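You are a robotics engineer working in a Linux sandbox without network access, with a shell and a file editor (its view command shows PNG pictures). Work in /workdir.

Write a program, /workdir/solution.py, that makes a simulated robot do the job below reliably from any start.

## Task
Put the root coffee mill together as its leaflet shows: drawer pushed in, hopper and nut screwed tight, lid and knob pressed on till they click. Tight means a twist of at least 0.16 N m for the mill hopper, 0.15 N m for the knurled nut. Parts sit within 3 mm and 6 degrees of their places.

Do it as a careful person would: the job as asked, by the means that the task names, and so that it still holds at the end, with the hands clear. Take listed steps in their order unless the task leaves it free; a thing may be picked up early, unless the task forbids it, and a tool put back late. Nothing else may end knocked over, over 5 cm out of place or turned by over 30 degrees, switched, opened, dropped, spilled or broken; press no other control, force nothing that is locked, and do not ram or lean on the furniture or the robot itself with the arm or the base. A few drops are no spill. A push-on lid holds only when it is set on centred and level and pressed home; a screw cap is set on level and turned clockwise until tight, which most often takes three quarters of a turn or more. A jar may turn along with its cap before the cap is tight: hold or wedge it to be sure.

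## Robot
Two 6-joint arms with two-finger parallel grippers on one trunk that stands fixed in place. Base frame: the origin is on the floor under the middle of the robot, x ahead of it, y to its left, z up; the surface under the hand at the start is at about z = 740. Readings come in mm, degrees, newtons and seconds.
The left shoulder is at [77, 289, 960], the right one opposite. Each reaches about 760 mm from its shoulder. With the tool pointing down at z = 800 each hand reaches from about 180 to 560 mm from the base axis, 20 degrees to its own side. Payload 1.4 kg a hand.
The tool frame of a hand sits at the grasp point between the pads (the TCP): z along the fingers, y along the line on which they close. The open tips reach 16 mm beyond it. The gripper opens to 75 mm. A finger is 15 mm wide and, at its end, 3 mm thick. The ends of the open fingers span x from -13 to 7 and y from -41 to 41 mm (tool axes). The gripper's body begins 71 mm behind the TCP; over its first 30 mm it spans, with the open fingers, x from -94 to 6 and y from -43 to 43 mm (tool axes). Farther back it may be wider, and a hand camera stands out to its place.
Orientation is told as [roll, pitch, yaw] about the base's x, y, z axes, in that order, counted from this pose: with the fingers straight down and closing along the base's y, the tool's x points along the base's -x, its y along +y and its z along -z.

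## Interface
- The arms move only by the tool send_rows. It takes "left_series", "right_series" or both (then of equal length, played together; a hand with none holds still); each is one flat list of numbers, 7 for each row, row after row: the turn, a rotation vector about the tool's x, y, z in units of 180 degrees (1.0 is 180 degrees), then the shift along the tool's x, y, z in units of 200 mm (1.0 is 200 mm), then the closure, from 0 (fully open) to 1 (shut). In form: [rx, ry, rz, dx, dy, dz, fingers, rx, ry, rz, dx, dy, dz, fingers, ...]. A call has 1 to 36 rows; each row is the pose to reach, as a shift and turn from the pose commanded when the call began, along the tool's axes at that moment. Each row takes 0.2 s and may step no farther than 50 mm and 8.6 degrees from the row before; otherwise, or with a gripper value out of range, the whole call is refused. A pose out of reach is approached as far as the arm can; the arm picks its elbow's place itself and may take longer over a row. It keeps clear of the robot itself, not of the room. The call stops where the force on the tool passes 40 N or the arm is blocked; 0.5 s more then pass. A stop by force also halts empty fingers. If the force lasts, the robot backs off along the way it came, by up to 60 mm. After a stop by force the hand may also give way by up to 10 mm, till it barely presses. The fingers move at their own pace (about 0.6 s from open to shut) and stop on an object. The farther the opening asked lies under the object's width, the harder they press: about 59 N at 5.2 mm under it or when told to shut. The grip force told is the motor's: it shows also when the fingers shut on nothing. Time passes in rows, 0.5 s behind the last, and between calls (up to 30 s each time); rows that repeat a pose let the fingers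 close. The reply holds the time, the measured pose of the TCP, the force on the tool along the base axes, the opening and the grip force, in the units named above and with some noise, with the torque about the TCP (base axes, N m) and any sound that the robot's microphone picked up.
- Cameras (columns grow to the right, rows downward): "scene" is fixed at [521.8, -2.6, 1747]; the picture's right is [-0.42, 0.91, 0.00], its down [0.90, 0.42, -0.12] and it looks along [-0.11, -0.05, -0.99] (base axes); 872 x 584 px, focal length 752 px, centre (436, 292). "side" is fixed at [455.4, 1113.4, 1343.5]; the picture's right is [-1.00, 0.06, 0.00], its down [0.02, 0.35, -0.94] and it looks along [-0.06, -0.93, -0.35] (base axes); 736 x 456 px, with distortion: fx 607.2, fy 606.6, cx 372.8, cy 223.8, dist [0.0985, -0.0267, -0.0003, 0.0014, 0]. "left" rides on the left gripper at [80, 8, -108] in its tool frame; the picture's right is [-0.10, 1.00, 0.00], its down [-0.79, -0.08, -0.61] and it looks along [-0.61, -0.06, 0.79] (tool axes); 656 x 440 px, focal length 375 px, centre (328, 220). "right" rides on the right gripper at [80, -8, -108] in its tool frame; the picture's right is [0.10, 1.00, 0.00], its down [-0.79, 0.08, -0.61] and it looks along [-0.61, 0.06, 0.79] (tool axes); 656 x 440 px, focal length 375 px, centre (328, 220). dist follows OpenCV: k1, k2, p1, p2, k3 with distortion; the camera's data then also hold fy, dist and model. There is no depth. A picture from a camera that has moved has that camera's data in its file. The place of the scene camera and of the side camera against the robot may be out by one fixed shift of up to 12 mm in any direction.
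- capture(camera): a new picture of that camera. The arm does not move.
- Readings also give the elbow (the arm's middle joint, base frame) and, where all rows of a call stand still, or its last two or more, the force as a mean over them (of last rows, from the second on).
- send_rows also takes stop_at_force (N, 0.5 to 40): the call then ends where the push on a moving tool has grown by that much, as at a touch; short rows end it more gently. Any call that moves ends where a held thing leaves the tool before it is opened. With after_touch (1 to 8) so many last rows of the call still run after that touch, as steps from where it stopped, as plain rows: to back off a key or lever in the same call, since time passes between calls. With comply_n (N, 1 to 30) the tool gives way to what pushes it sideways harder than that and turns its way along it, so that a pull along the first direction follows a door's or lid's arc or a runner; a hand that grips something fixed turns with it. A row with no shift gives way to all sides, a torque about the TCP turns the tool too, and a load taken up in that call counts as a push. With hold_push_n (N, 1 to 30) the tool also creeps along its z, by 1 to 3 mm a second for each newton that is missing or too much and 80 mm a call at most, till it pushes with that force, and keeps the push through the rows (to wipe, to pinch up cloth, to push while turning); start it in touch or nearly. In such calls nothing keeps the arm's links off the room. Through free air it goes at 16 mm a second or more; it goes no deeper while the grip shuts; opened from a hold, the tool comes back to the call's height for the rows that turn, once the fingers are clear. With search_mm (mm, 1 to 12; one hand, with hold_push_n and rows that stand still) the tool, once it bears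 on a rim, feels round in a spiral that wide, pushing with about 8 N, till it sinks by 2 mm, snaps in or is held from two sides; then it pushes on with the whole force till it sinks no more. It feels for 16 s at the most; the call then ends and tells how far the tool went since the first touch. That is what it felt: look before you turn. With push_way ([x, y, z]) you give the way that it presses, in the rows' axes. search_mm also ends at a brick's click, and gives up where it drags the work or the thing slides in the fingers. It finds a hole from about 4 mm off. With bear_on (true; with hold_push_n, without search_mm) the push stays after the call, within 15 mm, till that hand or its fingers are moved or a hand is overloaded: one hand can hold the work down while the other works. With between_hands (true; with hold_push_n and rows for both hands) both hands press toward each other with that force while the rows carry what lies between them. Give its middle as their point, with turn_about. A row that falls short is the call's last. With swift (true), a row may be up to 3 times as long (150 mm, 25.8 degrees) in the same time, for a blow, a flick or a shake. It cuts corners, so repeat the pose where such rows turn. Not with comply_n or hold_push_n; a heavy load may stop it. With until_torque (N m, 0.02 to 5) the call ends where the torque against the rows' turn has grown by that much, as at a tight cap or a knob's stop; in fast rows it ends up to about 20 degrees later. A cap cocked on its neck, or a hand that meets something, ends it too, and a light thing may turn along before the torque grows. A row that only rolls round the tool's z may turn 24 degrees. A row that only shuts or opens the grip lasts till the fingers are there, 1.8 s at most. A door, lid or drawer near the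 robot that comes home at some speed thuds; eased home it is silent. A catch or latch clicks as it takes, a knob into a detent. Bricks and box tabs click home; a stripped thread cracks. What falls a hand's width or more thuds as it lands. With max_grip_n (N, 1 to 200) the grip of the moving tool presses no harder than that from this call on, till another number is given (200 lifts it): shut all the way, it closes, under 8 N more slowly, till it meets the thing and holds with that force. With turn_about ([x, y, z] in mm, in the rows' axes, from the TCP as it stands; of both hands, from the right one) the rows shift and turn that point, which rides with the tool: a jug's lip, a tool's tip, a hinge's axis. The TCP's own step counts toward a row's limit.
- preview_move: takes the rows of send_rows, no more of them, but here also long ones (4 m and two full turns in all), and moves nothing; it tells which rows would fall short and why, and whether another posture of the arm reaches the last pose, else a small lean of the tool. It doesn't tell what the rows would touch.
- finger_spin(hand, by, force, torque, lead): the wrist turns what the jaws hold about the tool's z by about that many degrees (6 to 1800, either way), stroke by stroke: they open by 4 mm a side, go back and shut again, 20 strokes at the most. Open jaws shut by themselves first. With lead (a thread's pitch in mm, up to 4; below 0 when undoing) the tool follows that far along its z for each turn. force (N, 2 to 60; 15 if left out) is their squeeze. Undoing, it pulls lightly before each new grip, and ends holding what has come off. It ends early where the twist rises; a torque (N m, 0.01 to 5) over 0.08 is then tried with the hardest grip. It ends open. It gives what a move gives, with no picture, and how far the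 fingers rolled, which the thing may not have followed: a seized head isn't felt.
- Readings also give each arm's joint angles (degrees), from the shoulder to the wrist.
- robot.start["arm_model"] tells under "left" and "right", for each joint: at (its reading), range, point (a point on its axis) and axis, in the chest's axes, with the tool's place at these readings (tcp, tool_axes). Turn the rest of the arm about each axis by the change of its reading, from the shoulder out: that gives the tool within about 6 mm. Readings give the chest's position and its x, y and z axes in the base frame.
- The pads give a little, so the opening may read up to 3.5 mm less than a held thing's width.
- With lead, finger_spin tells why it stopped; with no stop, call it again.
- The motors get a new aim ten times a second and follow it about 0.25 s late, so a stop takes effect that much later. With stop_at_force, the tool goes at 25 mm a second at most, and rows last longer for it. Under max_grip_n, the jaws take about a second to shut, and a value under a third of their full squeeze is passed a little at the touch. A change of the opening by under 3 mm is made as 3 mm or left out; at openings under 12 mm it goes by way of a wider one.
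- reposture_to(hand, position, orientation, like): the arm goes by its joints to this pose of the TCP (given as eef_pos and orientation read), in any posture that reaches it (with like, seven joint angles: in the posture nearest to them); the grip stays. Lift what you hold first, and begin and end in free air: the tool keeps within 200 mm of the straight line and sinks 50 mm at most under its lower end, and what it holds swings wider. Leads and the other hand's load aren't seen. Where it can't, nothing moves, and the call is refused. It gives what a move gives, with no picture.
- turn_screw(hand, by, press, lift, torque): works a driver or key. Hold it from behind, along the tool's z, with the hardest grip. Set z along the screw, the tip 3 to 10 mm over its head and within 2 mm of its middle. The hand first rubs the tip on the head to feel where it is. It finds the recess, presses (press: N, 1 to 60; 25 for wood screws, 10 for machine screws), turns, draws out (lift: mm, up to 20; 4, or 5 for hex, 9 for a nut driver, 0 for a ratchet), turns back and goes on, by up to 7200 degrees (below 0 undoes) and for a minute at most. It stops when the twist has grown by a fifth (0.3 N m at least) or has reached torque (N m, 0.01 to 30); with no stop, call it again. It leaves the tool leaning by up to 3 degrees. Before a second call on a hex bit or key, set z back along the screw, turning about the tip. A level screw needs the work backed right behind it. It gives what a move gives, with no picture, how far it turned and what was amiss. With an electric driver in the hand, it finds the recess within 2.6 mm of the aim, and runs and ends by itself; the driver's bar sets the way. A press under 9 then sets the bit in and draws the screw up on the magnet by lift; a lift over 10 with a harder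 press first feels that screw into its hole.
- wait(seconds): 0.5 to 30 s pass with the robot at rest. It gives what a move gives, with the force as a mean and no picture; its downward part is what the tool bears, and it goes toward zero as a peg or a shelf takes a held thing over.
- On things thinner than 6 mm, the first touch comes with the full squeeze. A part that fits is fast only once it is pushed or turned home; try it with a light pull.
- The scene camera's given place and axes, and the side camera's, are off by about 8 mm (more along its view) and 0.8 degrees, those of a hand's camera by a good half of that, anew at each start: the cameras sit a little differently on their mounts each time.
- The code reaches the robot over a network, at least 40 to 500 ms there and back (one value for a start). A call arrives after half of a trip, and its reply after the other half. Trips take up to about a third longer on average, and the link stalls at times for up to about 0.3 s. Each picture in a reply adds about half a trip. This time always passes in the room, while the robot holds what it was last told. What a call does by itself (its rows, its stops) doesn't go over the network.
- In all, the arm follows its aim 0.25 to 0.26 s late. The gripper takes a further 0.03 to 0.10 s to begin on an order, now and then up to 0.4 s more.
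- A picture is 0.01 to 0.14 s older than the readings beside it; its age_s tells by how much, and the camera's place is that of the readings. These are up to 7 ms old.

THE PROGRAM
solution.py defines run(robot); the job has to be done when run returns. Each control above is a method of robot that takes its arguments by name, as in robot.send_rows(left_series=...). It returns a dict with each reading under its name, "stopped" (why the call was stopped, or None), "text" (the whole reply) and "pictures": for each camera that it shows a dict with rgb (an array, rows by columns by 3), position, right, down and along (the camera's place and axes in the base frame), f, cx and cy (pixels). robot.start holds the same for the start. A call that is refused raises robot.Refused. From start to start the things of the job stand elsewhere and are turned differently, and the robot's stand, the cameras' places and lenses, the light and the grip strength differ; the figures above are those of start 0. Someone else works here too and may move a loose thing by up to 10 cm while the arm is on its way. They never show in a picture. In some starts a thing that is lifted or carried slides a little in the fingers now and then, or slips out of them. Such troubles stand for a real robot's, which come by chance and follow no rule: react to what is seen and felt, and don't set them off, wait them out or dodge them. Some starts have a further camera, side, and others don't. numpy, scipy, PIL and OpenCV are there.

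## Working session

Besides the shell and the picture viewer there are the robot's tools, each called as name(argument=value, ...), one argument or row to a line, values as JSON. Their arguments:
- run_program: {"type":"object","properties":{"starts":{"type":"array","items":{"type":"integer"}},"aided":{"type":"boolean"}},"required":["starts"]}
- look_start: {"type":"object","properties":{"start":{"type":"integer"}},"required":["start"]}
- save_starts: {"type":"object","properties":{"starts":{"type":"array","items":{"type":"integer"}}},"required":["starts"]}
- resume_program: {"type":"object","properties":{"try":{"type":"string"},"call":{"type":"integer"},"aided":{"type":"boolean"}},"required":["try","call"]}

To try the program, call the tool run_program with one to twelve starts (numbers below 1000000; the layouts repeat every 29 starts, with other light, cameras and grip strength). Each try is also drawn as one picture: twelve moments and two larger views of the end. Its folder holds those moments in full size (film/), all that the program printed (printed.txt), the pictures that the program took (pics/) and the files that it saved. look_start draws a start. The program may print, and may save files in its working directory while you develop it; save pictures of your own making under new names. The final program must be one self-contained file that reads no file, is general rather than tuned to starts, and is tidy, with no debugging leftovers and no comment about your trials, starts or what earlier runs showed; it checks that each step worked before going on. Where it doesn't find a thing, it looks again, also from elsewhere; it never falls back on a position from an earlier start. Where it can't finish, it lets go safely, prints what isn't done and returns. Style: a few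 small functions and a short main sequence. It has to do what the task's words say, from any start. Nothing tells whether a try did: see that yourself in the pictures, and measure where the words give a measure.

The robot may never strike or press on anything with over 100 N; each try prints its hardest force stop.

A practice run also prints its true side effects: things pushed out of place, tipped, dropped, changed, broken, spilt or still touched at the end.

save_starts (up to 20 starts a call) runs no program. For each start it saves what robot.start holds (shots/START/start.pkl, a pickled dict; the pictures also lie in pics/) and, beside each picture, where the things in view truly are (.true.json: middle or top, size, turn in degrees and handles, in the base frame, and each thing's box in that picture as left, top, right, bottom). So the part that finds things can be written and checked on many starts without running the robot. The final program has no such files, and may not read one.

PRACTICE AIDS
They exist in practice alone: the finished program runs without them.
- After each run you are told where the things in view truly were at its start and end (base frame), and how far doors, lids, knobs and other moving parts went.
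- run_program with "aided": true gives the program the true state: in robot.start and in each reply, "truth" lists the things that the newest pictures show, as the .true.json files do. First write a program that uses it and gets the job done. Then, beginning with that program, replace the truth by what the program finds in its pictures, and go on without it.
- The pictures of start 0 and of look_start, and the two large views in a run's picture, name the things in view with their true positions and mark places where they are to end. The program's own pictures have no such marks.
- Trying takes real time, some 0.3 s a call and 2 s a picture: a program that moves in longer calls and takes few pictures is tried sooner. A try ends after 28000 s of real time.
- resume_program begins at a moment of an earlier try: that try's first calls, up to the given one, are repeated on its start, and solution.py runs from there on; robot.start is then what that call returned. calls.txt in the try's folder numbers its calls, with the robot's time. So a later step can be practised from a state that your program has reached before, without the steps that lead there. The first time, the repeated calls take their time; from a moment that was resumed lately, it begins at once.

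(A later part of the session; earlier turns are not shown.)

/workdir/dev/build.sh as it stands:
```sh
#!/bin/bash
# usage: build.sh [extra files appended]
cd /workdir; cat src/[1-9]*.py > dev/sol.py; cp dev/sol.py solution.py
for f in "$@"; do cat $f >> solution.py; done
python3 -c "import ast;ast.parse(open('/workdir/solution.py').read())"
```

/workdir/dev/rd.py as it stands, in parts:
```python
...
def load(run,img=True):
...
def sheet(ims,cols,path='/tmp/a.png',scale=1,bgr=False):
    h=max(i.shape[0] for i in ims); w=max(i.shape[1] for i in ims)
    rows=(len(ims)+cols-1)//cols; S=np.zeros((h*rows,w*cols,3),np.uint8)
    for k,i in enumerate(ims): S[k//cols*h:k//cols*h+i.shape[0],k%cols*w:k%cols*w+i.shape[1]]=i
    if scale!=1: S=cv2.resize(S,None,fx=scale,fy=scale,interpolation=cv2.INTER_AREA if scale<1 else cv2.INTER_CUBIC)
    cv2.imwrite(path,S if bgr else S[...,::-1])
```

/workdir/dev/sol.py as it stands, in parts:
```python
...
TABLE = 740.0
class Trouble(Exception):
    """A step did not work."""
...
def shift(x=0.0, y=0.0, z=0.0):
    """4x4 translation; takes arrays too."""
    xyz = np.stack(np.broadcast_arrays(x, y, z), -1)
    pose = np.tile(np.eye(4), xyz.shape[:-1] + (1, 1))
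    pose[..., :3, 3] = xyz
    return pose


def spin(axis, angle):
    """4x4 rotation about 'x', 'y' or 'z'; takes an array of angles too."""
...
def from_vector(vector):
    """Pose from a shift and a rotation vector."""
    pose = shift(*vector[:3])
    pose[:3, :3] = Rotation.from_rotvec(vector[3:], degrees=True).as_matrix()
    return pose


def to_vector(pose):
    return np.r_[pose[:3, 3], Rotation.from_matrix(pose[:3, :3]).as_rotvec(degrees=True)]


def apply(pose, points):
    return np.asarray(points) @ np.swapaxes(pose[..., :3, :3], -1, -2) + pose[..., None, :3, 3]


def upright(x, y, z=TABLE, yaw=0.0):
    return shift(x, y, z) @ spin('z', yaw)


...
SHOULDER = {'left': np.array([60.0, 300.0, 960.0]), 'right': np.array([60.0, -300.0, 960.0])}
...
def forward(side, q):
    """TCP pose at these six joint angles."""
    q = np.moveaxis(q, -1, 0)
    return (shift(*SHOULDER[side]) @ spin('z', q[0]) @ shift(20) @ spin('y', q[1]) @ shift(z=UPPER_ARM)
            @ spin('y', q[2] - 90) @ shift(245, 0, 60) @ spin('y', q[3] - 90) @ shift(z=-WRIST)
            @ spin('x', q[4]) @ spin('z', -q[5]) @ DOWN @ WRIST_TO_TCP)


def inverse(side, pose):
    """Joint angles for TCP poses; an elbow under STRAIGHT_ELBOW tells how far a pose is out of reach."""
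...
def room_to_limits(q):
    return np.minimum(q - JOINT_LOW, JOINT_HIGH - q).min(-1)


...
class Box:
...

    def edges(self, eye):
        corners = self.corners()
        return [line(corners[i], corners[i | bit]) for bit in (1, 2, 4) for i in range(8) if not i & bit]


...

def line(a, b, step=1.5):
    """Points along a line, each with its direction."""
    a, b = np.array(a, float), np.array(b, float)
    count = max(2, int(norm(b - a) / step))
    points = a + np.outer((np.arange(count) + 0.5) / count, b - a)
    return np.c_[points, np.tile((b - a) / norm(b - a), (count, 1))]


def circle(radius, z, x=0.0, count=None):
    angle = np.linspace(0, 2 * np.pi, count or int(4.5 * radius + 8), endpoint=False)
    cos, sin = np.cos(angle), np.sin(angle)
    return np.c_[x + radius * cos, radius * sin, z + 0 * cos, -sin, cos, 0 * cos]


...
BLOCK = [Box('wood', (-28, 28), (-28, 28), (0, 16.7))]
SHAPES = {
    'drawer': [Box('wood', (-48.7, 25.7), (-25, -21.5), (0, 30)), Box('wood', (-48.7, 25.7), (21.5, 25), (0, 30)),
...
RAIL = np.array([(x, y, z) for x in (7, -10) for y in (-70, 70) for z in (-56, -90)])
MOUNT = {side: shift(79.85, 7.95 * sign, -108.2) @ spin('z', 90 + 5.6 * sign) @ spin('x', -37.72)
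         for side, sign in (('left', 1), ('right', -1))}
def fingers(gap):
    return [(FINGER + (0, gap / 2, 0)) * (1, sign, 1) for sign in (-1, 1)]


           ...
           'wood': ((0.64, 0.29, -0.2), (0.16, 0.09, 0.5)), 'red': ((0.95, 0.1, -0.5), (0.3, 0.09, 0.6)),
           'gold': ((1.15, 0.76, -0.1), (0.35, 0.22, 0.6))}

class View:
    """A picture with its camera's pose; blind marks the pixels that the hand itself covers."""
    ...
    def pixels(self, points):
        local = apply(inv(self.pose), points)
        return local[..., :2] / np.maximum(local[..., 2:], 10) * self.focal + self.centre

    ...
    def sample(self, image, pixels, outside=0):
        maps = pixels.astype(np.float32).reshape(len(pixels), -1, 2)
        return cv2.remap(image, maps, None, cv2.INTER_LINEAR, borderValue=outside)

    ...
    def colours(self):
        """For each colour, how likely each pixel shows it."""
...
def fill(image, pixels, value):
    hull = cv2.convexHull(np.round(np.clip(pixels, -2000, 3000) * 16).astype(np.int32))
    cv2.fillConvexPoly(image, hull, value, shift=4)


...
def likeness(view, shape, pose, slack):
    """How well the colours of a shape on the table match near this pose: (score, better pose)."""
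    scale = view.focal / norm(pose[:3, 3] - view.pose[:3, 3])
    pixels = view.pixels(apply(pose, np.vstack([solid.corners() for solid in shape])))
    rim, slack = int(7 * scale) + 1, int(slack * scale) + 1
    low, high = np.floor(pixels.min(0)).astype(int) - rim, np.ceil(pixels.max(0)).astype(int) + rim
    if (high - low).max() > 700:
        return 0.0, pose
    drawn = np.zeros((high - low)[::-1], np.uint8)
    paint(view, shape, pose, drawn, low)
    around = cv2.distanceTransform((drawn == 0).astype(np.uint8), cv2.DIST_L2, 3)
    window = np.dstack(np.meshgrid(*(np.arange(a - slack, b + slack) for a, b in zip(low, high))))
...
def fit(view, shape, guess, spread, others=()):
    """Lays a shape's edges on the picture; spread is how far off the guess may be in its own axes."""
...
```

run_program(
  starts=[1,2,12],
)

```text
start 1: the program ran to its end; ended at 133 s after 92 calls; force stops 0; side effects: none; picture: runs/008_start1/film.png
truly, at the start (base frame, mm): mill drawer middle [339.0, 186.0, 758.0], turned -129.0 degrees; burr spindle middle [550.0, -151.0, 794.0], turned -86.0 degrees; ring burr middle [532.0, 205.0, 748.0], turned -170.0 degrees; spacer ring middle [426.0, -133.0, 744.0], turned 165.0 degrees; mill crank middle [390.0, -3.0, 753.0], turned 105.0 degrees; mill hopper middle [639.0, -28.0, 765.0], turned 43.0 degrees; hopper lid middle [307.0, -96.0, 749.0], turned 22.0 degrees; knurled nut middle [455.0, 136.0, 748.0], turned 28.0 degrees; crank knob middle [598.0, 131.0, 754.0], turned -83.0 degrees; leaf drying tray middle [362.0, -420.0, 751.0], turned -90.0 degrees; flower drying tray middle [362.0, -570.0, 751.0], turned -90.0 degrees; roof peg middle [497.0, -439.0, 760.0], turned -90.0 degrees; roof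 peg middle [497.0, -391.0, 760.0], turned -90.0 degrees; peg block middle [497.0, -415.0, 751.0], turned -90.0 degrees; root coffee carton middle [347.0, 390.0, 750.0], turned 7.0 degrees; root drying tray middle [517.0, -550.0, 751.0], turned -90.0 degrees
truly, at the end (base frame, mm): mill drawer middle [339.0, 186.0, 758.0], turned -129.0 degrees; burr spindle middle [550.0, -151.0, 794.0], turned -86.0 degrees; ring burr middle [532.0, 205.0, 748.0], turned -170.0 degrees; spacer ring middle [426.0, -133.0, 744.0], turned 165.0 degrees; mill crank middle [390.0, -3.0, 753.0], turned 105.0 degrees; mill hopper middle [639.0, -28.0, 765.0], turned 43.0 degrees; hopper lid middle [307.0, -96.0, 749.0], turned 22.0 degrees; knurled nut middle [455.0, 136.0, 748.0], turned 28.0 degrees; crank knob middle [598.0, 131.0, 754.0], turned -83.0 degrees; root coffee carton middle [347.0, 390.0, 750.0], turned 7.0 degrees; leaf drying tray middle [362.0, -420.0, 751.0], turned -90.0 degrees; yellow mailer right inner wall middle [405.0, 494.0, 741.0], turned to 0.0 degrees (shut 90.0, open 0.0); roof peg middle [497.0, -391.0, 760.0], turned -90.0 degrees; roof peg middle [497.0, -439.0, 760.0], turned -90.0 degrees; yellow mailer right wall top middle [405.0, 527.0, 741.0], turned to 0.0 degrees (shut 90.0, open 0.0); wrapped soap middle [492.0, 395.0, 749.0], turned -5.0 degrees
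truly, parts that move: yellow mailer right inner wall turns from 90 (shut) to 0 (open) degrees: 0 at the start, 0 to 0 on the way, 0 at the end; yellow mailer right wall top turns from 90 (shut) to 0 (open) degrees: 0 at the start, 0 to 0 on the way, 0 at the end
right [ 331. -276.  996.] D [0.39 1.   0.97 0.83 0.85 0.88] bias [-0.11 -0.17 -0.13 -0.06  0.07 -0.09] sd [0.19 0.22 0.28 0.22 0.11 0.22]
right [ 555. -148. 1015.] D [0.21 1.34 0.99 1.02 0.83 0.89] bias [ 0.01 -0.14 -0.2  -0.07  0.07 -0.02] sd [0.13 0.35 0.52 0.29 0.1  0.19]
right [ 512.  163. 1051.] D [0.11 1.   0.42 0.77 0.87 0.84] bias [ 0.03  0.05 -0.84  0.45  0.09  0.04] sd [0.09 0.89 1.77 0.78 0.13 0.11]
left [331. 276. 996.] D [0.28 0.94 0.86 0.79 0.68 0.7 ] bias [ 0.06 -0.11 -0.09 -0.11  0.03  0.02] sd [0.19 0.17 0.29 0.24 0.08 0.2 ]
left [ 565.  184. 1015.] D [0.1  1.38 1.02 1.02 0.7  0.58] bias [-0.04 -0.09 -0.23  0.02  0.06 -0.  ] sd [0.13 0.46 0.55 0.31 0.14 0.17]
left [ 595.  -65. 1051.] D [0.16 1.3  0.28 0.9  0.69 0.69] bias [ 0.03 -0.31 -0.23 -0.02  0.04  0.03] sd [0.13 1.22 2.45 1.26 0.15 0.17]

start 2: the program ran to its end; ended at 161 s after 92 calls; force stops 0; side effects: none; picture: runs/008_start2/film.png
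truly, at the start (base frame, mm): mill drawer middle [594.0, 237.0, 758.0], turned 114.0 degrees; burr spindle middle [535.0, -161.0, 794.0], turned -94.0 degrees; ring burr middle [461.0, 129.0, 748.0], turned 80.0 degrees; spacer ring middle [599.0, -144.0, 744.0], turned -40.0 degrees; mill crank middle [433.0, -212.0, 753.0], turned 153.0 degrees; mill hopper middle [379.0, 152.0, 765.0], turned 7.0 degrees; hopper lid middle [359.0, 22.0, 749.0], turned 76.0 degrees; knurled nut middle [571.0, 118.0, 748.0], turned 138.0 degrees; crank knob middle [390.0, -68.0, 754.0], turned 150.0 degrees; root coffee carton middle [347.0, 390.0, 750.0], turned 7.0 degrees; yellow mailer right front ear middle [322.0, 571.0, 741.0], turned to -0.0 degrees (shut 90.0, open 0.0); yellow mailer right inner wall middle [405.0, 494.0, 741.0], turned to 0.0 degrees (shut 90.0, open 0.0); yellow mailer right wall top middle [405.0, 527.0, 741.0], turned to 0.0 degrees (shut 90.0, open 0.0); yellow mailer right outer wall middle [405.0, 561.0, 741.0], turned to -0.0 degrees (shut 90.0, open 0.0); yellow mailer front wall middle [321.0, 690.0, 741.0], turned to 0.0 degrees (shut 90.0, open 0.0); wrapped soap middle [492.0, 395.0, 749.0], turned -5.0 degrees
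truly, at the end (base frame, mm): mill drawer middle [594.0, 237.0, 758.0], turned 114.0 degrees; burr spindle middle [535.0, -161.0, 794.0], turned -94.0 degrees; ring burr middle [461.0, 129.0, 748.0], turned 80.0 degrees; spacer ring middle [599.0, -144.0, 744.0], turned -40.0 degrees; mill crank middle [433.0, -212.0, 753.0], turned 153.0 degrees; mill hopper middle [379.0, 152.0, 765.0], turned 7.0 degrees; hopper lid middle [359.0, 22.0, 749.0], turned 76.0 degrees; knurled nut middle [571.0, 118.0, 748.0], turned 138.0 degrees; crank knob middle [390.0, -68.0, 754.0], turned 150.0 degrees; root coffee carton middle [347.0, 390.0, 750.0], turned 7.0 degrees; leaf drying tray middle [362.0, -420.0, 751.0], turned -90.0 degrees; yellow mailer right inner wall middle [405.0, 494.0, 741.0], turned to 0.0 degrees (shut 90.0, open 0.0); roof peg middle [497.0, -391.0, 760.0], turned -90.0 degrees; roof peg middle [497.0, -439.0, 760.0], turned -90.0 degrees; yellow mailer right wall top middle [405.0, 527.0, 741.0], turned to 0.0 degrees (shut 90.0, open 0.0); wrapped soap middle [492.0, 395.0, 749.0], turned -5.0 degrees
truly, parts that move: yellow mailer right front ear turns from 90 (shut) to 0 (open) degrees: -0 at the start, -0 to -0 on the way, -0 at the end; yellow mailer right inner wall turns from 90 (shut) to 0 (open) degrees: 0 at the start, 0 to 0 on the way, 0 at the end; yellow mailer right wall top turns from 90 (shut) to 0 (open) degrees: 0 at the start, 0 to 0 on the way, 0 at the end; yellow mailer right outer wall turns from 90 (shut) to 0 (open) degrees: -0 at the start, -0 to -0 on the way, -0 at the end; yellow mailer front wall turns from 90 (shut) to 0 (open) degrees: 0 at the start, 0 to 0 on the way, 0 at the end
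right [ 331. -276.  996.] D [0.3  0.94 0.89 0.91 0.9  0.84] bias [-0.08 -0.21 -0.   -0.06  0.05 -0.1 ] sd [0.14 0.21 0.23 0.18 0.09 0.19]
right [ 555. -148. 1015.] D [0.17 1.41 0.96 1.17 0.85 0.79] bias [-0.01 -0.37  0.18 -0.19  0.06 -0.04] sd [0.11 0.31 0.6  0.35 0.11 0.14]
right [ 512.  163. 1051.] D [0.18 1.06 0.02 0.88 0.86 0.77] bias [-0.07 -0.76  1.06 -0.58  0.07 -0.05] sd [0.1  1.19 2.03 1.12 0.15 0.13]
left [331. 276. 996.] D [0.32 0.92 0.91 0.89 0.85 0.77] bias [-0.05 -0.08 -0.11 -0.11  0.06 -0.03] sd [0.16 0.28 0.28 0.1  0.1  0.25]
left [ 565.  184. 1015.] D [0.31 1.66 1.31 1.24 0.72 0.86] bias [-0.03 -0.18 -0.41  0.09  0.07  0.02] sd [0.09 0.32 0.57 0.26 0.09 0.07]
left [ 595.  -65. 1051.] D [0.16 1.55 0.07 1.06 0.83 0.71] bias [-0.02 -0.18 -0.   -0.13  0.1   0.03] sd [0.09 0.81 2.2  1.09 0.13 0.08]

start 12: the program ran to its end; ended at 134 s after 92 calls; force stops 0; side effects: none; picture: runs/008_start12/film.png
truly, at the start (base frame, mm): mill drawer middle [389.0, -23.0, 758.0], turned 102.0 degrees; burr spindle middle [552.0, -108.0, 794.0], turned -74.0 degrees; ring burr middle [545.0, 163.0, 748.0], turned 53.0 degrees; spacer ring middle [647.0, -139.0, 744.0], turned 38.0 degrees; mill crank middle [440.0, -155.0, 753.0], turned 89.0 degrees; mill hopper middle [356.0, 147.0, 765.0], turned -138.0 degrees; hopper lid middle [325.0, -158.0, 749.0], turned 52.0 degrees; knurled nut middle [418.0, 242.0, 748.0], turned -169.0 degrees; crank knob middle [260.0, 21.0, 754.0], turned 130.0 degrees; root coffee carton middle [347.0, 390.0, 750.0], turned 7.0 degrees; spindle block middle [552.0, -108.0, 748.0], turned -74.0 degrees; leaf drying tray middle [362.0, -420.0, 751.0], turned -90.0 degrees
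truly, at the end (base frame, mm): mill drawer middle [389.0, -23.0, 758.0], turned 102.0 degrees; burr spindle middle [552.0, -108.0, 794.0], turned -74.0 degrees; ring burr middle [545.0, 163.0, 748.0], turned 53.0 degrees; spacer ring middle [647.0, -139.0, 744.0], turned 38.0 degrees; mill crank middle [440.0, -155.0, 753.0], turned 89.0 degrees; mill hopper middle [356.0, 147.0, 765.0], turned -138.0 degrees; hopper lid middle [325.0, -158.0, 749.0], turned 52.0 degrees; knurled nut middle [418.0, 242.0, 748.0], turned -169.0 degrees; crank knob middle [260.0, 21.0, 754.0], turned 130.0 degrees; root coffee carton middle [347.0, 390.0, 750.0], turned 7.0 degrees; leaf drying tray middle [362.0, -420.0, 751.0], turned -90.0 degrees; yellow mailer right inner wall middle [405.0, 494.0, 741.0], turned to 0.0 degrees (shut 90.0, open 0.0); roof peg middle [497.0, -391.0, 760.0], turned -90.0 degrees; yellow mailer right wall top middle [405.0, 527.0, 741.0], turned to 0.0 degrees (shut 90.0, open 0.0); roof peg middle [497.0, -439.0, 760.0], turned -90.0 degrees; wrapped soap middle [492.0, 395.0, 749.0], turned -5.0 degrees
truly, parts that move: yellow mailer right inner wall turns from 90 (shut) to 0 (open) degrees: 0 at the start, 0 to 0 on the way, 0 at the end; yellow mailer right wall top turns from 90 (shut) to 0 (open) degrees: 0 at the start, 0 to 0 on the way, 0 at the end
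right [ 331. -276.  996.] D [0.37 0.84 0.9  1.01 0.84 0.84] bias [-0.07 -0.16 -0.03 -0.1   0.05 -0.08] sd [0.1  0.22 0.27 0.17 0.07 0.18]
right [ 555. -148. 1015.] D [0.27 1.37 1.09 1.15 0.8  0.75] bias [-0.06 -0.21  0.01 -0.18  0.08 -0.07] sd [0.11 0.19 0.36 0.23 0.12 0.11]
right [ 512.  163. 1051.] D [0.26 1.7  0.64 1.17 0.78 0.8 ] bias [ 0.57  0.49 -1.04  0.76  0.43  0.37] sd [0.07 0.79 1.7  0.85 0.12 0.12]
left [331. 276. 996.] D [0.31 0.86 0.92 0.94 0.67 0.78] bias [ 0.05 -0.11 -0.12 -0.09  0.    0.02] sd [0.09 0.15 0.17 0.13 0.08 0.08]
left [ 565.  184. 1015.] D [0.16 1.25 0.95 1.07 0.65 0.75] bias [-0.03 -0.14 -0.29  0.    0.02 -0.08] sd [0.07 0.21 0.37 0.25 0.12 0.08]
left [ 595.  -65. 1051.] D [0.09 1.72 0.36 1.37 0.7  0.69] bias [ 0.01 -0.16 -0.46  0.05  0.06  0.01] sd [0.12 0.74 1.55 0.79 0.09 0.12]
```

```bash
cd /workdir && cat > /tmp/e1.py <<'E'

def readq(o,side):
    j=np.array(o[side+'_joint angles'])[[0,1,3,4,5,6]]
    q=j*[1,1,1,1,-1,1]+[0,0,0,0,90,0] if side=='right' else j*[-1,1,1,1,1,-1]-[0,0,0,0,90,0]
    return q
def jac(side,q):
    T=forward(side,q)
    return np.array([np.r_[t[:3,3]-T[:3,3], to_vector(t@inv(T))[3:]] for t in forward(side,q+1e-3*np.eye(6))]).T/1e-3
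class A:
    def __init__(s,robot,side):
        s.r=robot; s.side=side; s.lead=np.zeros(6); s.take(robot.start); s.k=.85
    def take(s,o):
        s.q=readq(o,s.side); s.T=forward(s.side,s.q); s.T[:3,3]=o[s.side+'_eef_pos']
    def send(s,path):
        r=norm(s.T[:2,3]-SHOULDER[s.side][:2])
        D=s.k*np.array([.28,.4+.0019*r,.9,.9,.78,.7]); C=forward(s.side,s.q+s.lead); rows=[]; q=s.q; lead=s.lead
        for p in path:
            lead=np.clip(lead+30*(p-q),-D,D); q=p
            v=to_vector(inv(C)@forward(s.side,p+lead)); rows+=list(v[3:]/180)+list(v[:3]/200)+[0]
        o=s.r.send_rows(**{s.side+'_series':[float(x) for x in rows]}); s.take(o)
        s.lead=np.where(abs(lead)>=D,lead,np.clip(q+lead-s.q,-D,D))
    def go(s,q1):
        n=int(abs(q1-s.q).max()/2)+2; s.send([s.q+(q1-s.q)*min(1,(k+1)/(n-1)) for k in range(n)][-36:])
def run(robot):
    np.set_printoptions(precision=2,suppress=True,linewidth=200)
    rng=np.random.default_rng(0); side='right'; a=A(robot,side)
    for q0 in ([15,40,65,60,5,5.],[15,55,30,55,5,5.]):
      q0=np.array(q0); a.go((a.q+q0)/2); a.go(q0); print(a.T[:3,3])
      for mode in range(4):
        H=[]
        for i in range(8):
            goal=forward(side,q0+rng.uniform(-3,3,6)); a.go(inverse(side,shift(z=15)@goal)); a.go(inverse(side,goal)); h=[]
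            for it in range(7):
                e=np.r_[goal[:3,3]-a.T[:3,3],to_vector(goal@inv(a.T))[3:]]; h.append([norm(e[:2]),abs(e[2]),norm(e[3:])])
                if h[-1][0]<.5 and h[-1][1]<1.2 and h[-1][2]<.7 or it==6: break
                W=np.diag([3,3,1.2,2,2,2.]); J=W@jac(side,a.q); e=W@e
                if mode<2:
                    lam=np.array([1,2,1,2,1,1.]); dq=np.linalg.solve(J.T@J+np.diag(lam**2),J.T@e)
                    dq*=(abs(dq)>np.array([.02,.1,.05,.1,.07,.15]))
                else:
                    best=None; noise=np.array([.05,.25,.15,.25,.12,.1])
                    for m in range(1,64):
                        use=np.array([m>>j&1 for j in range(6)],bool); Ju=J*use
                        d=np.linalg.solve(Ju.T@Ju+np.eye(6),Ju.T@e); c=((Ju@d-e)**2).sum()+((Ju*noise)**2).sum()
                        if best is None or c<best[0]: best=(c,d)
                    dq=best[1]
                a.k=.85 if mode%2==0 else .6
                a.send([a.q+dq])
            a.k=.85
            H.append(h)
        print(mode,[len(h)-1 for h in H],'first',np.mean([h[0] for h in H],0),'last',np.mean([h[-1] for h in H],0),'all lat',np.mean([x[0] for h in H for x in h[1:]]).round(2))
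        print('   ',np.array(H[0])[:,0],np.array(H[1])[:,0],np.array(H[2])[:,0])
E
dev/build.sh /tmp/e1.py
```

```text
(no output)
```

run_program(
  starts=[0],
  aided=true,
)

```text
start 0: the program crashed; ended at 199 s after 192 calls; force stops 0; side effects: none; picture: runs/009_start0/film.png
truly, at the start (base frame, mm): mill drawer middle [452.0, 117.0, 758.0], turned -143.0 degrees; burr spindle middle [376.0, -180.0, 794.0], turned -166.0 degrees; ring burr middle [597.0, -118.0, 748.0], turned 80.0 degrees; spacer ring middle [425.0, 39.0, 744.0], turned -42.0 degrees; mill crank middle [332.0, 39.0, 753.0], turned 14.0 degrees; mill hopper middle [651.0, -40.0, 765.0], turned -172.0 degrees; hopper lid middle [403.0, -62.0, 749.0], turned -170.0 degrees; knurled nut middle [280.0, -126.0, 748.0], turned 88.0 degrees; crank knob middle [581.0, 102.0, 754.0], turned -159.0 degrees; spindle block middle [376.0, -180.0, 748.0], turned -166.0 degrees; roof peg middle [181.0, -380.0, 760.0], turned -135.0 degrees; peg block middle [164.0, -397.0, 751.0], turned -135.0 degrees; coffee mill leaflet middle [665.0, -279.0, 873.0], turned -131.0 degrees; vent cowl middle [206.0, -475.0, 755.0], turned -135.0 degrees; root coffee carton middle [627.0, 278.0, 750.0], turned -38.0 degrees
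truly, at the end (base frame, mm): mill drawer middle [452.0, 117.0, 758.0], turned -143.0 degrees; burr spindle middle [376.0, -180.0, 794.0], turned -166.0 degrees; ring burr middle [597.0, -118.0, 748.0], turned 80.0 degrees; spacer ring middle [425.0, 39.0, 744.0], turned -42.0 degrees; mill crank middle [332.0, 39.0, 753.0], turned 14.0 degrees; mill hopper middle [651.0, -40.0, 765.0], turned -172.0 degrees; hopper lid middle [403.0, -62.0, 749.0], turned -170.0 degrees; knurled nut middle [280.0, -126.0, 748.0], turned 88.0 degrees; crank knob middle [581.0, 102.0, 754.0], turned -159.0 degrees; coffee mill leaflet middle [665.0, -279.0, 873.0], turned -131.0 degrees; spindle block middle [376.0, -180.0, 748.0], turned -166.0 degrees; wrapped soap middle [733.0, 179.0, 749.0], turned -50.0 degrees; root coffee carton middle [627.0, 278.0, 750.0], turned -38.0 degrees
[ 500.9 -163.4  914.2]
0 [1, 6, 6, 6, 6, 6, 6, 0] first [1.27 1.4  0.29] last [1.24 0.86 0.33] all lat 1.58
    [0.85 0.13] [2.04 0.86 1.98 1.44 1.28 2.22 2.2 ] [2.26 0.71 1.66 1.29 1.85 1.56 1.56]
1 [1, 3, 1, 4, 3, 6, 0, 6] first [1.2  1.28 0.38] last [0.42 0.55 0.24] all lat 0.8
    [2.54 0.29] [0.77 0.59 0.6  0.23] [1.03 0.08]
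2 [6, 6, 2, 2, 6, 1, 0, 6] first [0.97 2.01 0.48] last [1.04 1.41 0.41] all lat 0.94
    [1.9  1.43 0.51 0.52 2.02 1.39 4.68] [2.35 2.35 1.55 0.84 0.52 1.43 1.07] [1.09 0.28 0.28]
3 [0, 6, 6, 3, 2, 6, 2, 5] first [1.17 1.36 0.49] last [0.28 1.05 0.35] all lat 0.6
    [0.38] [0.14 0.55 0.55 0.54 0.54 0.44 0.24] [3.39 0.7  0.63 0.62 0.56 0.56 0.4 ]
[ 629.2 -128.1  978.8]
Traceback (most recent call last):
  File "solution.py", line 511, in run
    a.send([a.q+dq])
    ~~~~~~^^^^^^^^^^
  File "solution.py", line 483, in send
    o=s.r.send_rows(**{s.side+'_series':[float(x) for x in rows]}); s.take(o)
Refused: row 1 steps farther than a row can; nothing moved
```

```bash
cd /workdir && dev/build.sh && cat > /tmp/t4.py <<'E'
import sys,json,pickle,time; sys.path.insert(0,'/workdir/dev')
from sol import *
np.set_printoptions(precision=2,suppress=True,linewidth=200)
V,E,M=pickle.load(open('/tmp/fing.pkl','rb'))
D=[]
for s in range(29):
    st=pickle.load(open(f'shots/{s}/start.pkl','rb'))
    for k,side in enumerate(('left','right')):
        t0=time.time(); v=View(st['pictures'][side],MOUNT[side])
        edges=np.vstack([line(a,b) for f in fingers(74.9) for a,b in zip(f[:5],f[1:6])])
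        f=fit(v,edges,np.eye(4),(4.5,3,5.5,.25,.25,.25))
        m=inv(f.pose)@MOUNT[side]; ref=M[side]@from_vector(E[2*s+k])
        d=to_vector(m@inv(ref)); D.append(np.r_[d,f.support,time.time()-t0])
        if abs(d[:3]).max()>.7 or f.support<.6: print(s,side,D[-1])
D=np.array(D); print(np.median(D,0),D.std(0))
E
OMP_NUM_THREADS=1 python3 /tmp/t4.py
```

```text
10 left [-0.1  -0.07  0.02  0.01 -0.09 -0.07  0.56  0.11]
10 right [-0.03  0.06  0.03  0.19 -0.12  0.14  0.55  0.11]
11 right [ 0.03  0.02 -0.04  0.01  0.04  0.03  0.6   0.11]
15 left [-0.09 -0.03  0.1   0.   -0.01 -0.03  0.54  0.1 ]
16 right [-0.01  0.   -0.01  0.1  -0.1   0.    0.58  0.11]
19 left [-0.11 -0.09 -0.09 -0.02 -0.13 -0.11  0.52  0.11]
25 right [ 0.07  0.   -0.05  0.01  0.14  0.    0.6   0.11]
26 right [ 0.    0.02 -0.05  0.02  0.04  0.05  0.59  0.11]
[ 0.    0.02 -0.04  0.01  0.03  0.02  0.68  0.11] [0.05 0.05 0.07 0.05 0.07 0.07 0.05 0.  ]
```

```bash
cd /workdir && python3 - <<'E'
import re
p='src/1_geometry.py'; s=open(p).read()
s=s.replace('''def to_vector(pose):
    return np.r_[pose[:3, 3], Rotation.from_matrix(pose[:3, :3]).as_rotvec(degrees=True)]
''','''def to_vector(pose):
    return np.concatenate([pose[..., :3, 3], Rotation.from_matrix(pose[..., :3, :3]).as_rotvec(degrees=True)], -1)


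def difference(goal, pose):
    """Shift and turn from a pose to a goal, in base axes."""
    return np.concatenate([(goal - pose)[..., :3, 3], to_vector(goal @ inv(pose))[..., 3:]], -1)
''')
open(p,'w').write(s)
p='src/2_shapes.py'; s=open(p).read()
s=s.replace('''    def edges(self, eye):
        corners = self.corners()
''','''    def distance(self, points):
        low, high = np.array([self.x, self.y, self.z]).T
        return signed_distance(np.maximum(low - points, points - high))

    def edges(self, eye):
        corners = self.corners()
''')
s=s.replace('''    def edges(self, eye):
        (z0, z1), (r0, r1) = self.z, self.radius
''','''    def distance(self, points):
        x, y, z = points.T
        return signed_distance(np.c_[np.hypot(x - self.x, y) - max(self.radius),
                                     np.maximum(self.z[0] - z, z - self.z[1])])

    def edges(self, eye):
        (z0, z1), (r0, r1) = self.z, self.radius
''')
s=s.replace('''def line(a, b, step=1.5):''','''def signed_distance(beyond):
    return norm(np.maximum(beyond, 0), axis=1) + np.minimum(beyond.max(1), 0)


def corners_of(shape):
    return np.vstack([solid.corners() for solid in shape])


def line(a, b, step=1.5):''')
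s=s.replace('''SHAPES = {''','''LEAFLET, LEAFLET_LEAN = [Box('paper', (-150, 0), (-210, 210), (0, 297))], spin('y', -27)
SHELF = [Box('dark', (-80, 160), (-410, 410), (TABLE, 893))]
SHAPES = {''')
s+='''

def hand_points(gap):
    """Points on the hand in tool axes, and the room that each needs."""
    levels = np.array([15, 7, -2, -12, -22, -32, -42, -52])
    front, thick = np.interp(-levels, (-15, 30, 71), (-9, -47, -94)), np.interp(-levels, (-15, 12, 52), (3.5, 7.5, 24))
    finger = [(x, sign * (gap / 2 + y), z) for z, far, outer in zip(levels, front, thick) for sign in (-1, 1)
              for x in np.linspace(6, far, int(3 - far / 14)) for y in (0, outer)]
    palm = [(x, y, -71) for x in np.linspace(-94, 6, 7) for y in np.linspace(-60, 60, 9)]
    wrist = np.vstack([circle(50, z, -44, 12)[:, :3] for z in (-105, -145, -195, -245)])
    camera = np.vstack([Box('dark', (66, 97), (-22, 22), (-125, -93)).corners(), [(30, 0, -125), (50, 0, -120)]])
    points = np.vstack([finger, palm, wrist, camera])
    return points, np.where(np.arange(len(points)) < len(finger), 1.0, 6.0)
'''
open(p,'w').write(s)
p='src/3_vision.py'; s=open(p).read()
s=s.replace("np.vstack([solid.corners() for solid in shape])","corners_of(shape)")
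s=s.replace("""'gold': ((1.15, 0.76, -0.1), (0.35, 0.22, 0.6))}""","""'gold': ((1.15, 0.76, -0.1), (0.35, 0.22, 0.6))}""")
open(p,'w').write(s)
E
cat > src/4_arm.py <<'E'


# ---------------------------------------------------------------- the arms

ROW_LIMIT = np.array([45.0, 8.0])
STICKING = np.array([0.05, 0.25, 0.15, 0.25, 0.12, 0.1])
SUBSETS = (np.arange(1, 64)[:, None] >> np.arange(6) & 1).astype(float)
# How far the arm may be from its readings: six joint offsets and the shift of its base.
ERROR_SPREAD = np.array([2, 2, 2, 2, 2, 2, 15, 15, 3.0])


def jacobian(function, x):
    """How a pose follows the entries of x, in base axes."""
    return difference(function(x + 1e-3 * np.eye(len(x))), function(x)).T / 1e-3


def step_sizes(poses):
    """Length and turn of each step of a path."""
    steps = to_vector(inv(poses[:-1]) @ poses[1:])
    return np.c_[norm(steps[:, :3], axis=1), norm(steps[:, 3:], axis=1)]


def resample(path, marks, places):
    return np.stack([np.interp(places, marks, joint) for joint in path.T], -1)


class Arm:
    """An arm with its readings, the estimate of its errors, and moves that make up for its friction."""

    def __init__(self, robot, side):
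        self.robot, self.side = robot, side
        self.errors, self.doubt = np.zeros(len(ERROR_SPREAD)), np.diag(ERROR_SPREAD ** 2)
        self.lead, self.closure, self.mount = np.zeros(6), 0.0, MOUNT[side]
        self.read(robot.start)
        self.seen_at = self.q

    def read(self, reply):
        side = self.side
        sign = 1 if side == 'right' else -1
        q = np.delete(reply[side + '_joint angles'], 2) * (sign, 1, 1, 1, -sign, sign) + (0, 0, 0, 0, 90 * sign, 0)
        follow = jacobian(lambda angles: forward(side, angles), q)[:3]
        missing = reply[side + '_eef_pos'] - forward(side, q)[:3, 3]
        self.q = q + follow.T @ np.linalg.solve(follow @ follow.T + np.eye(3), missing)
        self.gap, self.force = reply[side + '_finger_gap'], np.array(reply[side + '_contact_force'])
        self.reply = reply

    def pose_at(self, q, errors=None):
        """True TCP pose at these joint readings."""
        errors = self.errors if errors is None else errors
        return shift(*errors[..., 6:9].T) @ forward(self.side, q + errors[..., :6])

    def joints_for(self, poses):
        return inverse(self.side, shift(*-self.errors[6:9]) @ poses) - self.errors[:6]

    @property
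    def pose(self):
        return self.pose_at(self.q)

    def call(self, commands, **options):
        """Sends commanded poses as rows; the first of them is where the command stands."""
        moves = to_vector(inv(commands[0]) @ commands[1:])
        rows = np.c_[moves[:, 3:] / 180, moves[:, :3] / 200, np.full(len(moves), self.closure)]
        self.read(self.robot.send_rows(**{self.side + '_series': rows.ravel().tolist()}, **options))

    def play(self, path, boost=0.85, **options):
        """Takes the joints through a path; the command leads each joint by the lag that its friction causes."""
        reach = norm(self.pose[:2, 3] - SHOULDER[self.side][:2])
        lag = np.array([0.28, 0.4 + 0.0019 * reach, 0.9, 0.9, 0.78, 0.7])
        path, leads = np.vstack([self.q, path]), [self.lead]
        for step in np.diff(path, axis=0):
            pushed = leads[-1] + 30 * step
            leads.append(np.clip(pushed, np.minimum(-boost * lag, leads[-1]), np.maximum(boost * lag, leads[-1])))
        aims = path + leads
        pieces = np.ceil((step_sizes(forward(self.side, aims)) / ROW_LIMIT).max(1) + 1e-6)
        marks = np.r_[0, np.cumsum(pieces)]
        commands = forward(self.side, resample(aims, marks, np.arange(marks[-1] + 1)))
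        for first in range(0, len(commands) - 1, 36):
            self.call(commands[first:first + 37], **options)
            if self.reply['stopped']:
                break
        left_over = np.clip(aims[-1] - self.q, -0.85 * lag, 0.85 * lag)
        self.lead = np.where(abs(leads[-1]) >= boost * lag, leads[-1], left_over)

    def follow(self, path, speed=30.0, **options):
        """Follows a path of joint angles, easing in and out; speed is in mm a row."""
        path = np.vstack([self.q, path])
        path = resample(path, np.arange(len(path)), np.linspace(0, len(path) - 1, 4 * len(path) - 3))
        marks = np.r_[0, np.cumsum((step_sizes(forward(self.side, path)) / (speed, speed / 4.5)).max(1) + 1e-6)]
        count = int(marks[-1]) + 3
        pace = np.minimum(np.minimum(np.arange(count), np.arange(count)[::-1]) + 1, 3)
        self.play(resample(path, marks, marks[-1] * np.cumsum(pace) / pace.sum()), **options)
        if self.reply['stopped'] and not options:
            raise Trouble(f'the {self.side} arm was stopped: {self.reply["stopped"]}')

    def move(self, goal, speed=12.0, **options):
        """Straight move of the TCP."""
        start = self.pose
        way = to_vector(inv(start) @ goal)
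        path = self.joints_for(np.array([start @ from_vector(way * share) for share in np.linspace(0.2, 1, 5)]))
        if room_to_limits(path[-1]) < -3:
            raise Trouble(f'a pose is out of reach of the {self.side} arm')
        self.follow(path, speed, **options)

    def settle(self, goal, point=np.eye(4), within=(0.4, 1.0, 0.6), tries=8):
        """Creeps till a frame on the tool is at the goal (sideways, in height, in angle), moving few joints."""
        weights = 1 / np.repeat(within, (2, 1, 3))
        for _ in range(tries):
            error = weights * difference(goal, self.pose @ point)
            if max(norm(error[:2]), abs(error[2]), norm(error[3:])) < 1:
                return
            follow = (weights[:, None] * jacobian(lambda q: self.pose_at(q) @ point, self.q)) * SUBSETS[:, None]
            back = np.swapaxes(follow, 1, 2)
            steps = np.linalg.solve(back @ follow + 0.5 * np.eye(6), back @ error[:, None])
            cost = (((follow @ steps)[..., 0] - error) ** 2).sum(1) + ((follow * STICKING) ** 2).sum((1, 2))
            self.play([self.q + np.clip(steps[cost.argmin(), :, 0], -4, 4)], boost=0.6)

    def set_gap(self, gap, **options):
        self.closure = float(np.clip(1 - gap / 75, 0, 1))
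        self.call(np.array([np.eye(4)] * 3), **options)

    def look(self):
        """A picture of the hand camera, placed by the present estimate."""
        picture = self.robot.capture(camera=self.side)['pictures'][self.side]
        view = View(picture, self.mount)
        for outline_points in [*fingers(self.gap), RAIL]:
            fill(view.blind, view.pixels(outline_points), 1)
        view.blind = cv2.dilate(view.blind, np.ones((7, 7), np.uint8))
        view.pose = self.pose @ self.mount
        return view

    def calibrate_camera(self):
        """Finds how the camera sits on the hand from the outline of the fingers."""
        view = View(self.robot.capture(camera=self.side)['pictures'][self.side], MOUNT[self.side])
        edges = np.vstack([line(a, b) for finger in fingers(self.gap) for a, b in zip(finger[:5], finger[1:6])])
        found = fit(view, edges, np.eye(4), (4.5, 3, 5.5, 0.25, 0.25, 0.25))
        self.mount = inv(found.pose) @ MOUNT[self.side]
        return found.support

    def learn(self, view, found, true_pose, freedom):
        """Corrects the errors and the view from a thing seen at found.pose; freedom is the doubt in its true pose."""
        in_tool = inv(self.pose) @ found.pose
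        travelled = min(abs(self.q - self.seen_at).max(), 60)
        self.doubt[:6, :6] += np.eye(6) * (0.1 ** 2 + (0.01 * travelled) ** 2)
        noise = inv(found.certainty / 10 + 1e-4 * np.eye(6)) + np.diag(np.square(freedom))
        start = self.errors
        for _ in range(2):
            steps = np.vstack([np.zeros(len(start)), 1e-3 * np.eye(len(start))])
            misses = to_vector(inv(true_pose) @ self.pose_at(self.q, self.errors + steps) @ in_tool)
            follow = (misses[1:] - misses[0]).T / 1e-3
            gain = self.doubt @ follow.T @ inv(follow @ self.doubt @ follow.T + noise)
            self.errors = start - gain @ (misses[0] - follow @ (self.errors - start))
        self.doubt -= gain @ follow @ self.doubt
        self.seen_at, view.pose = self.q, self.pose @ self.mount
        return self.pose @ in_tool
E
cat > /tmp/t5.py <<'E'
import sys,json,pickle,time; sys.path.insert(0,'/workdir/dev')
from sol import *; import rd
np.set_printoptions(precision=2,suppress=True,linewidth=200)
ims=[]
for s in (0,6,7,13,20,21,23,24,25,27):
    st=pickle.load(open(f'shots/{s}/start.pkl','rb')); v=View(st['pictures']['scene'])
    T={t['name']:t for t in json.load(open(f'shots/{s}/pics/000_scene.true.json'))['things']}
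    for c in ('side','left','right'):
        for t in json.load(open(f'shots/{s}/pics/000_{c}.true.json'))['things']: T.setdefault(t['name'],t)
    l=T['coffee mill leaflet']; P=upright(*l['centre'][:2],yaw=l['yaw']-90)@shift(96)@LEAFLET_LEAN
    im=st['pictures']['scene']['rgb'].copy()
    px=v.pixels(apply(P,[(0,-210,0),(0,210,0),(0,210,297),(0,-210,297)])); cv2.polylines(im,[px.astype(np.int32)],True,(255,0,255),2)
    ims.append(im)
    g=np.array([(0,y,z) for y in range(-200,200,10) for z in range(10,290,10)]); px=v.pixels(apply(P,g)); c=v.sample(v.rgb,px)[:,0]; c=c[c.sum(1)>0]
    tab=v.rgb[v.colours()['table']>.9]; lt=np.log(np.median(tab,0)+6); lc=np.log(np.percentile(c,70,axis=0)+6)-lt
    print(s,lc[0]-lc[2],lc[1]-lc[2],lc.mean())
rd.sheet(ims[:6],3,scale=.6)
E
dev/build.sh; python3 /tmp/t5.py
```

```text
0 0.12867928 0.053242683 0.64445144
6 0.36438465 0.17108488 0.7495796
7 0.22381544 0.08587599 0.6605158
13 0.33293962 0.15143251 0.7326682
20 0.3594923 0.16131115 0.72624207
21 0.359231 0.16670275 0.7541191
23 0.3509488 0.15625906 0.817431
24 0.33556175 0.15908527 0.7771494
25 0.26868343 0.1179719 0.6475881
27 0.30028534 0.13496113 0.7224986
```

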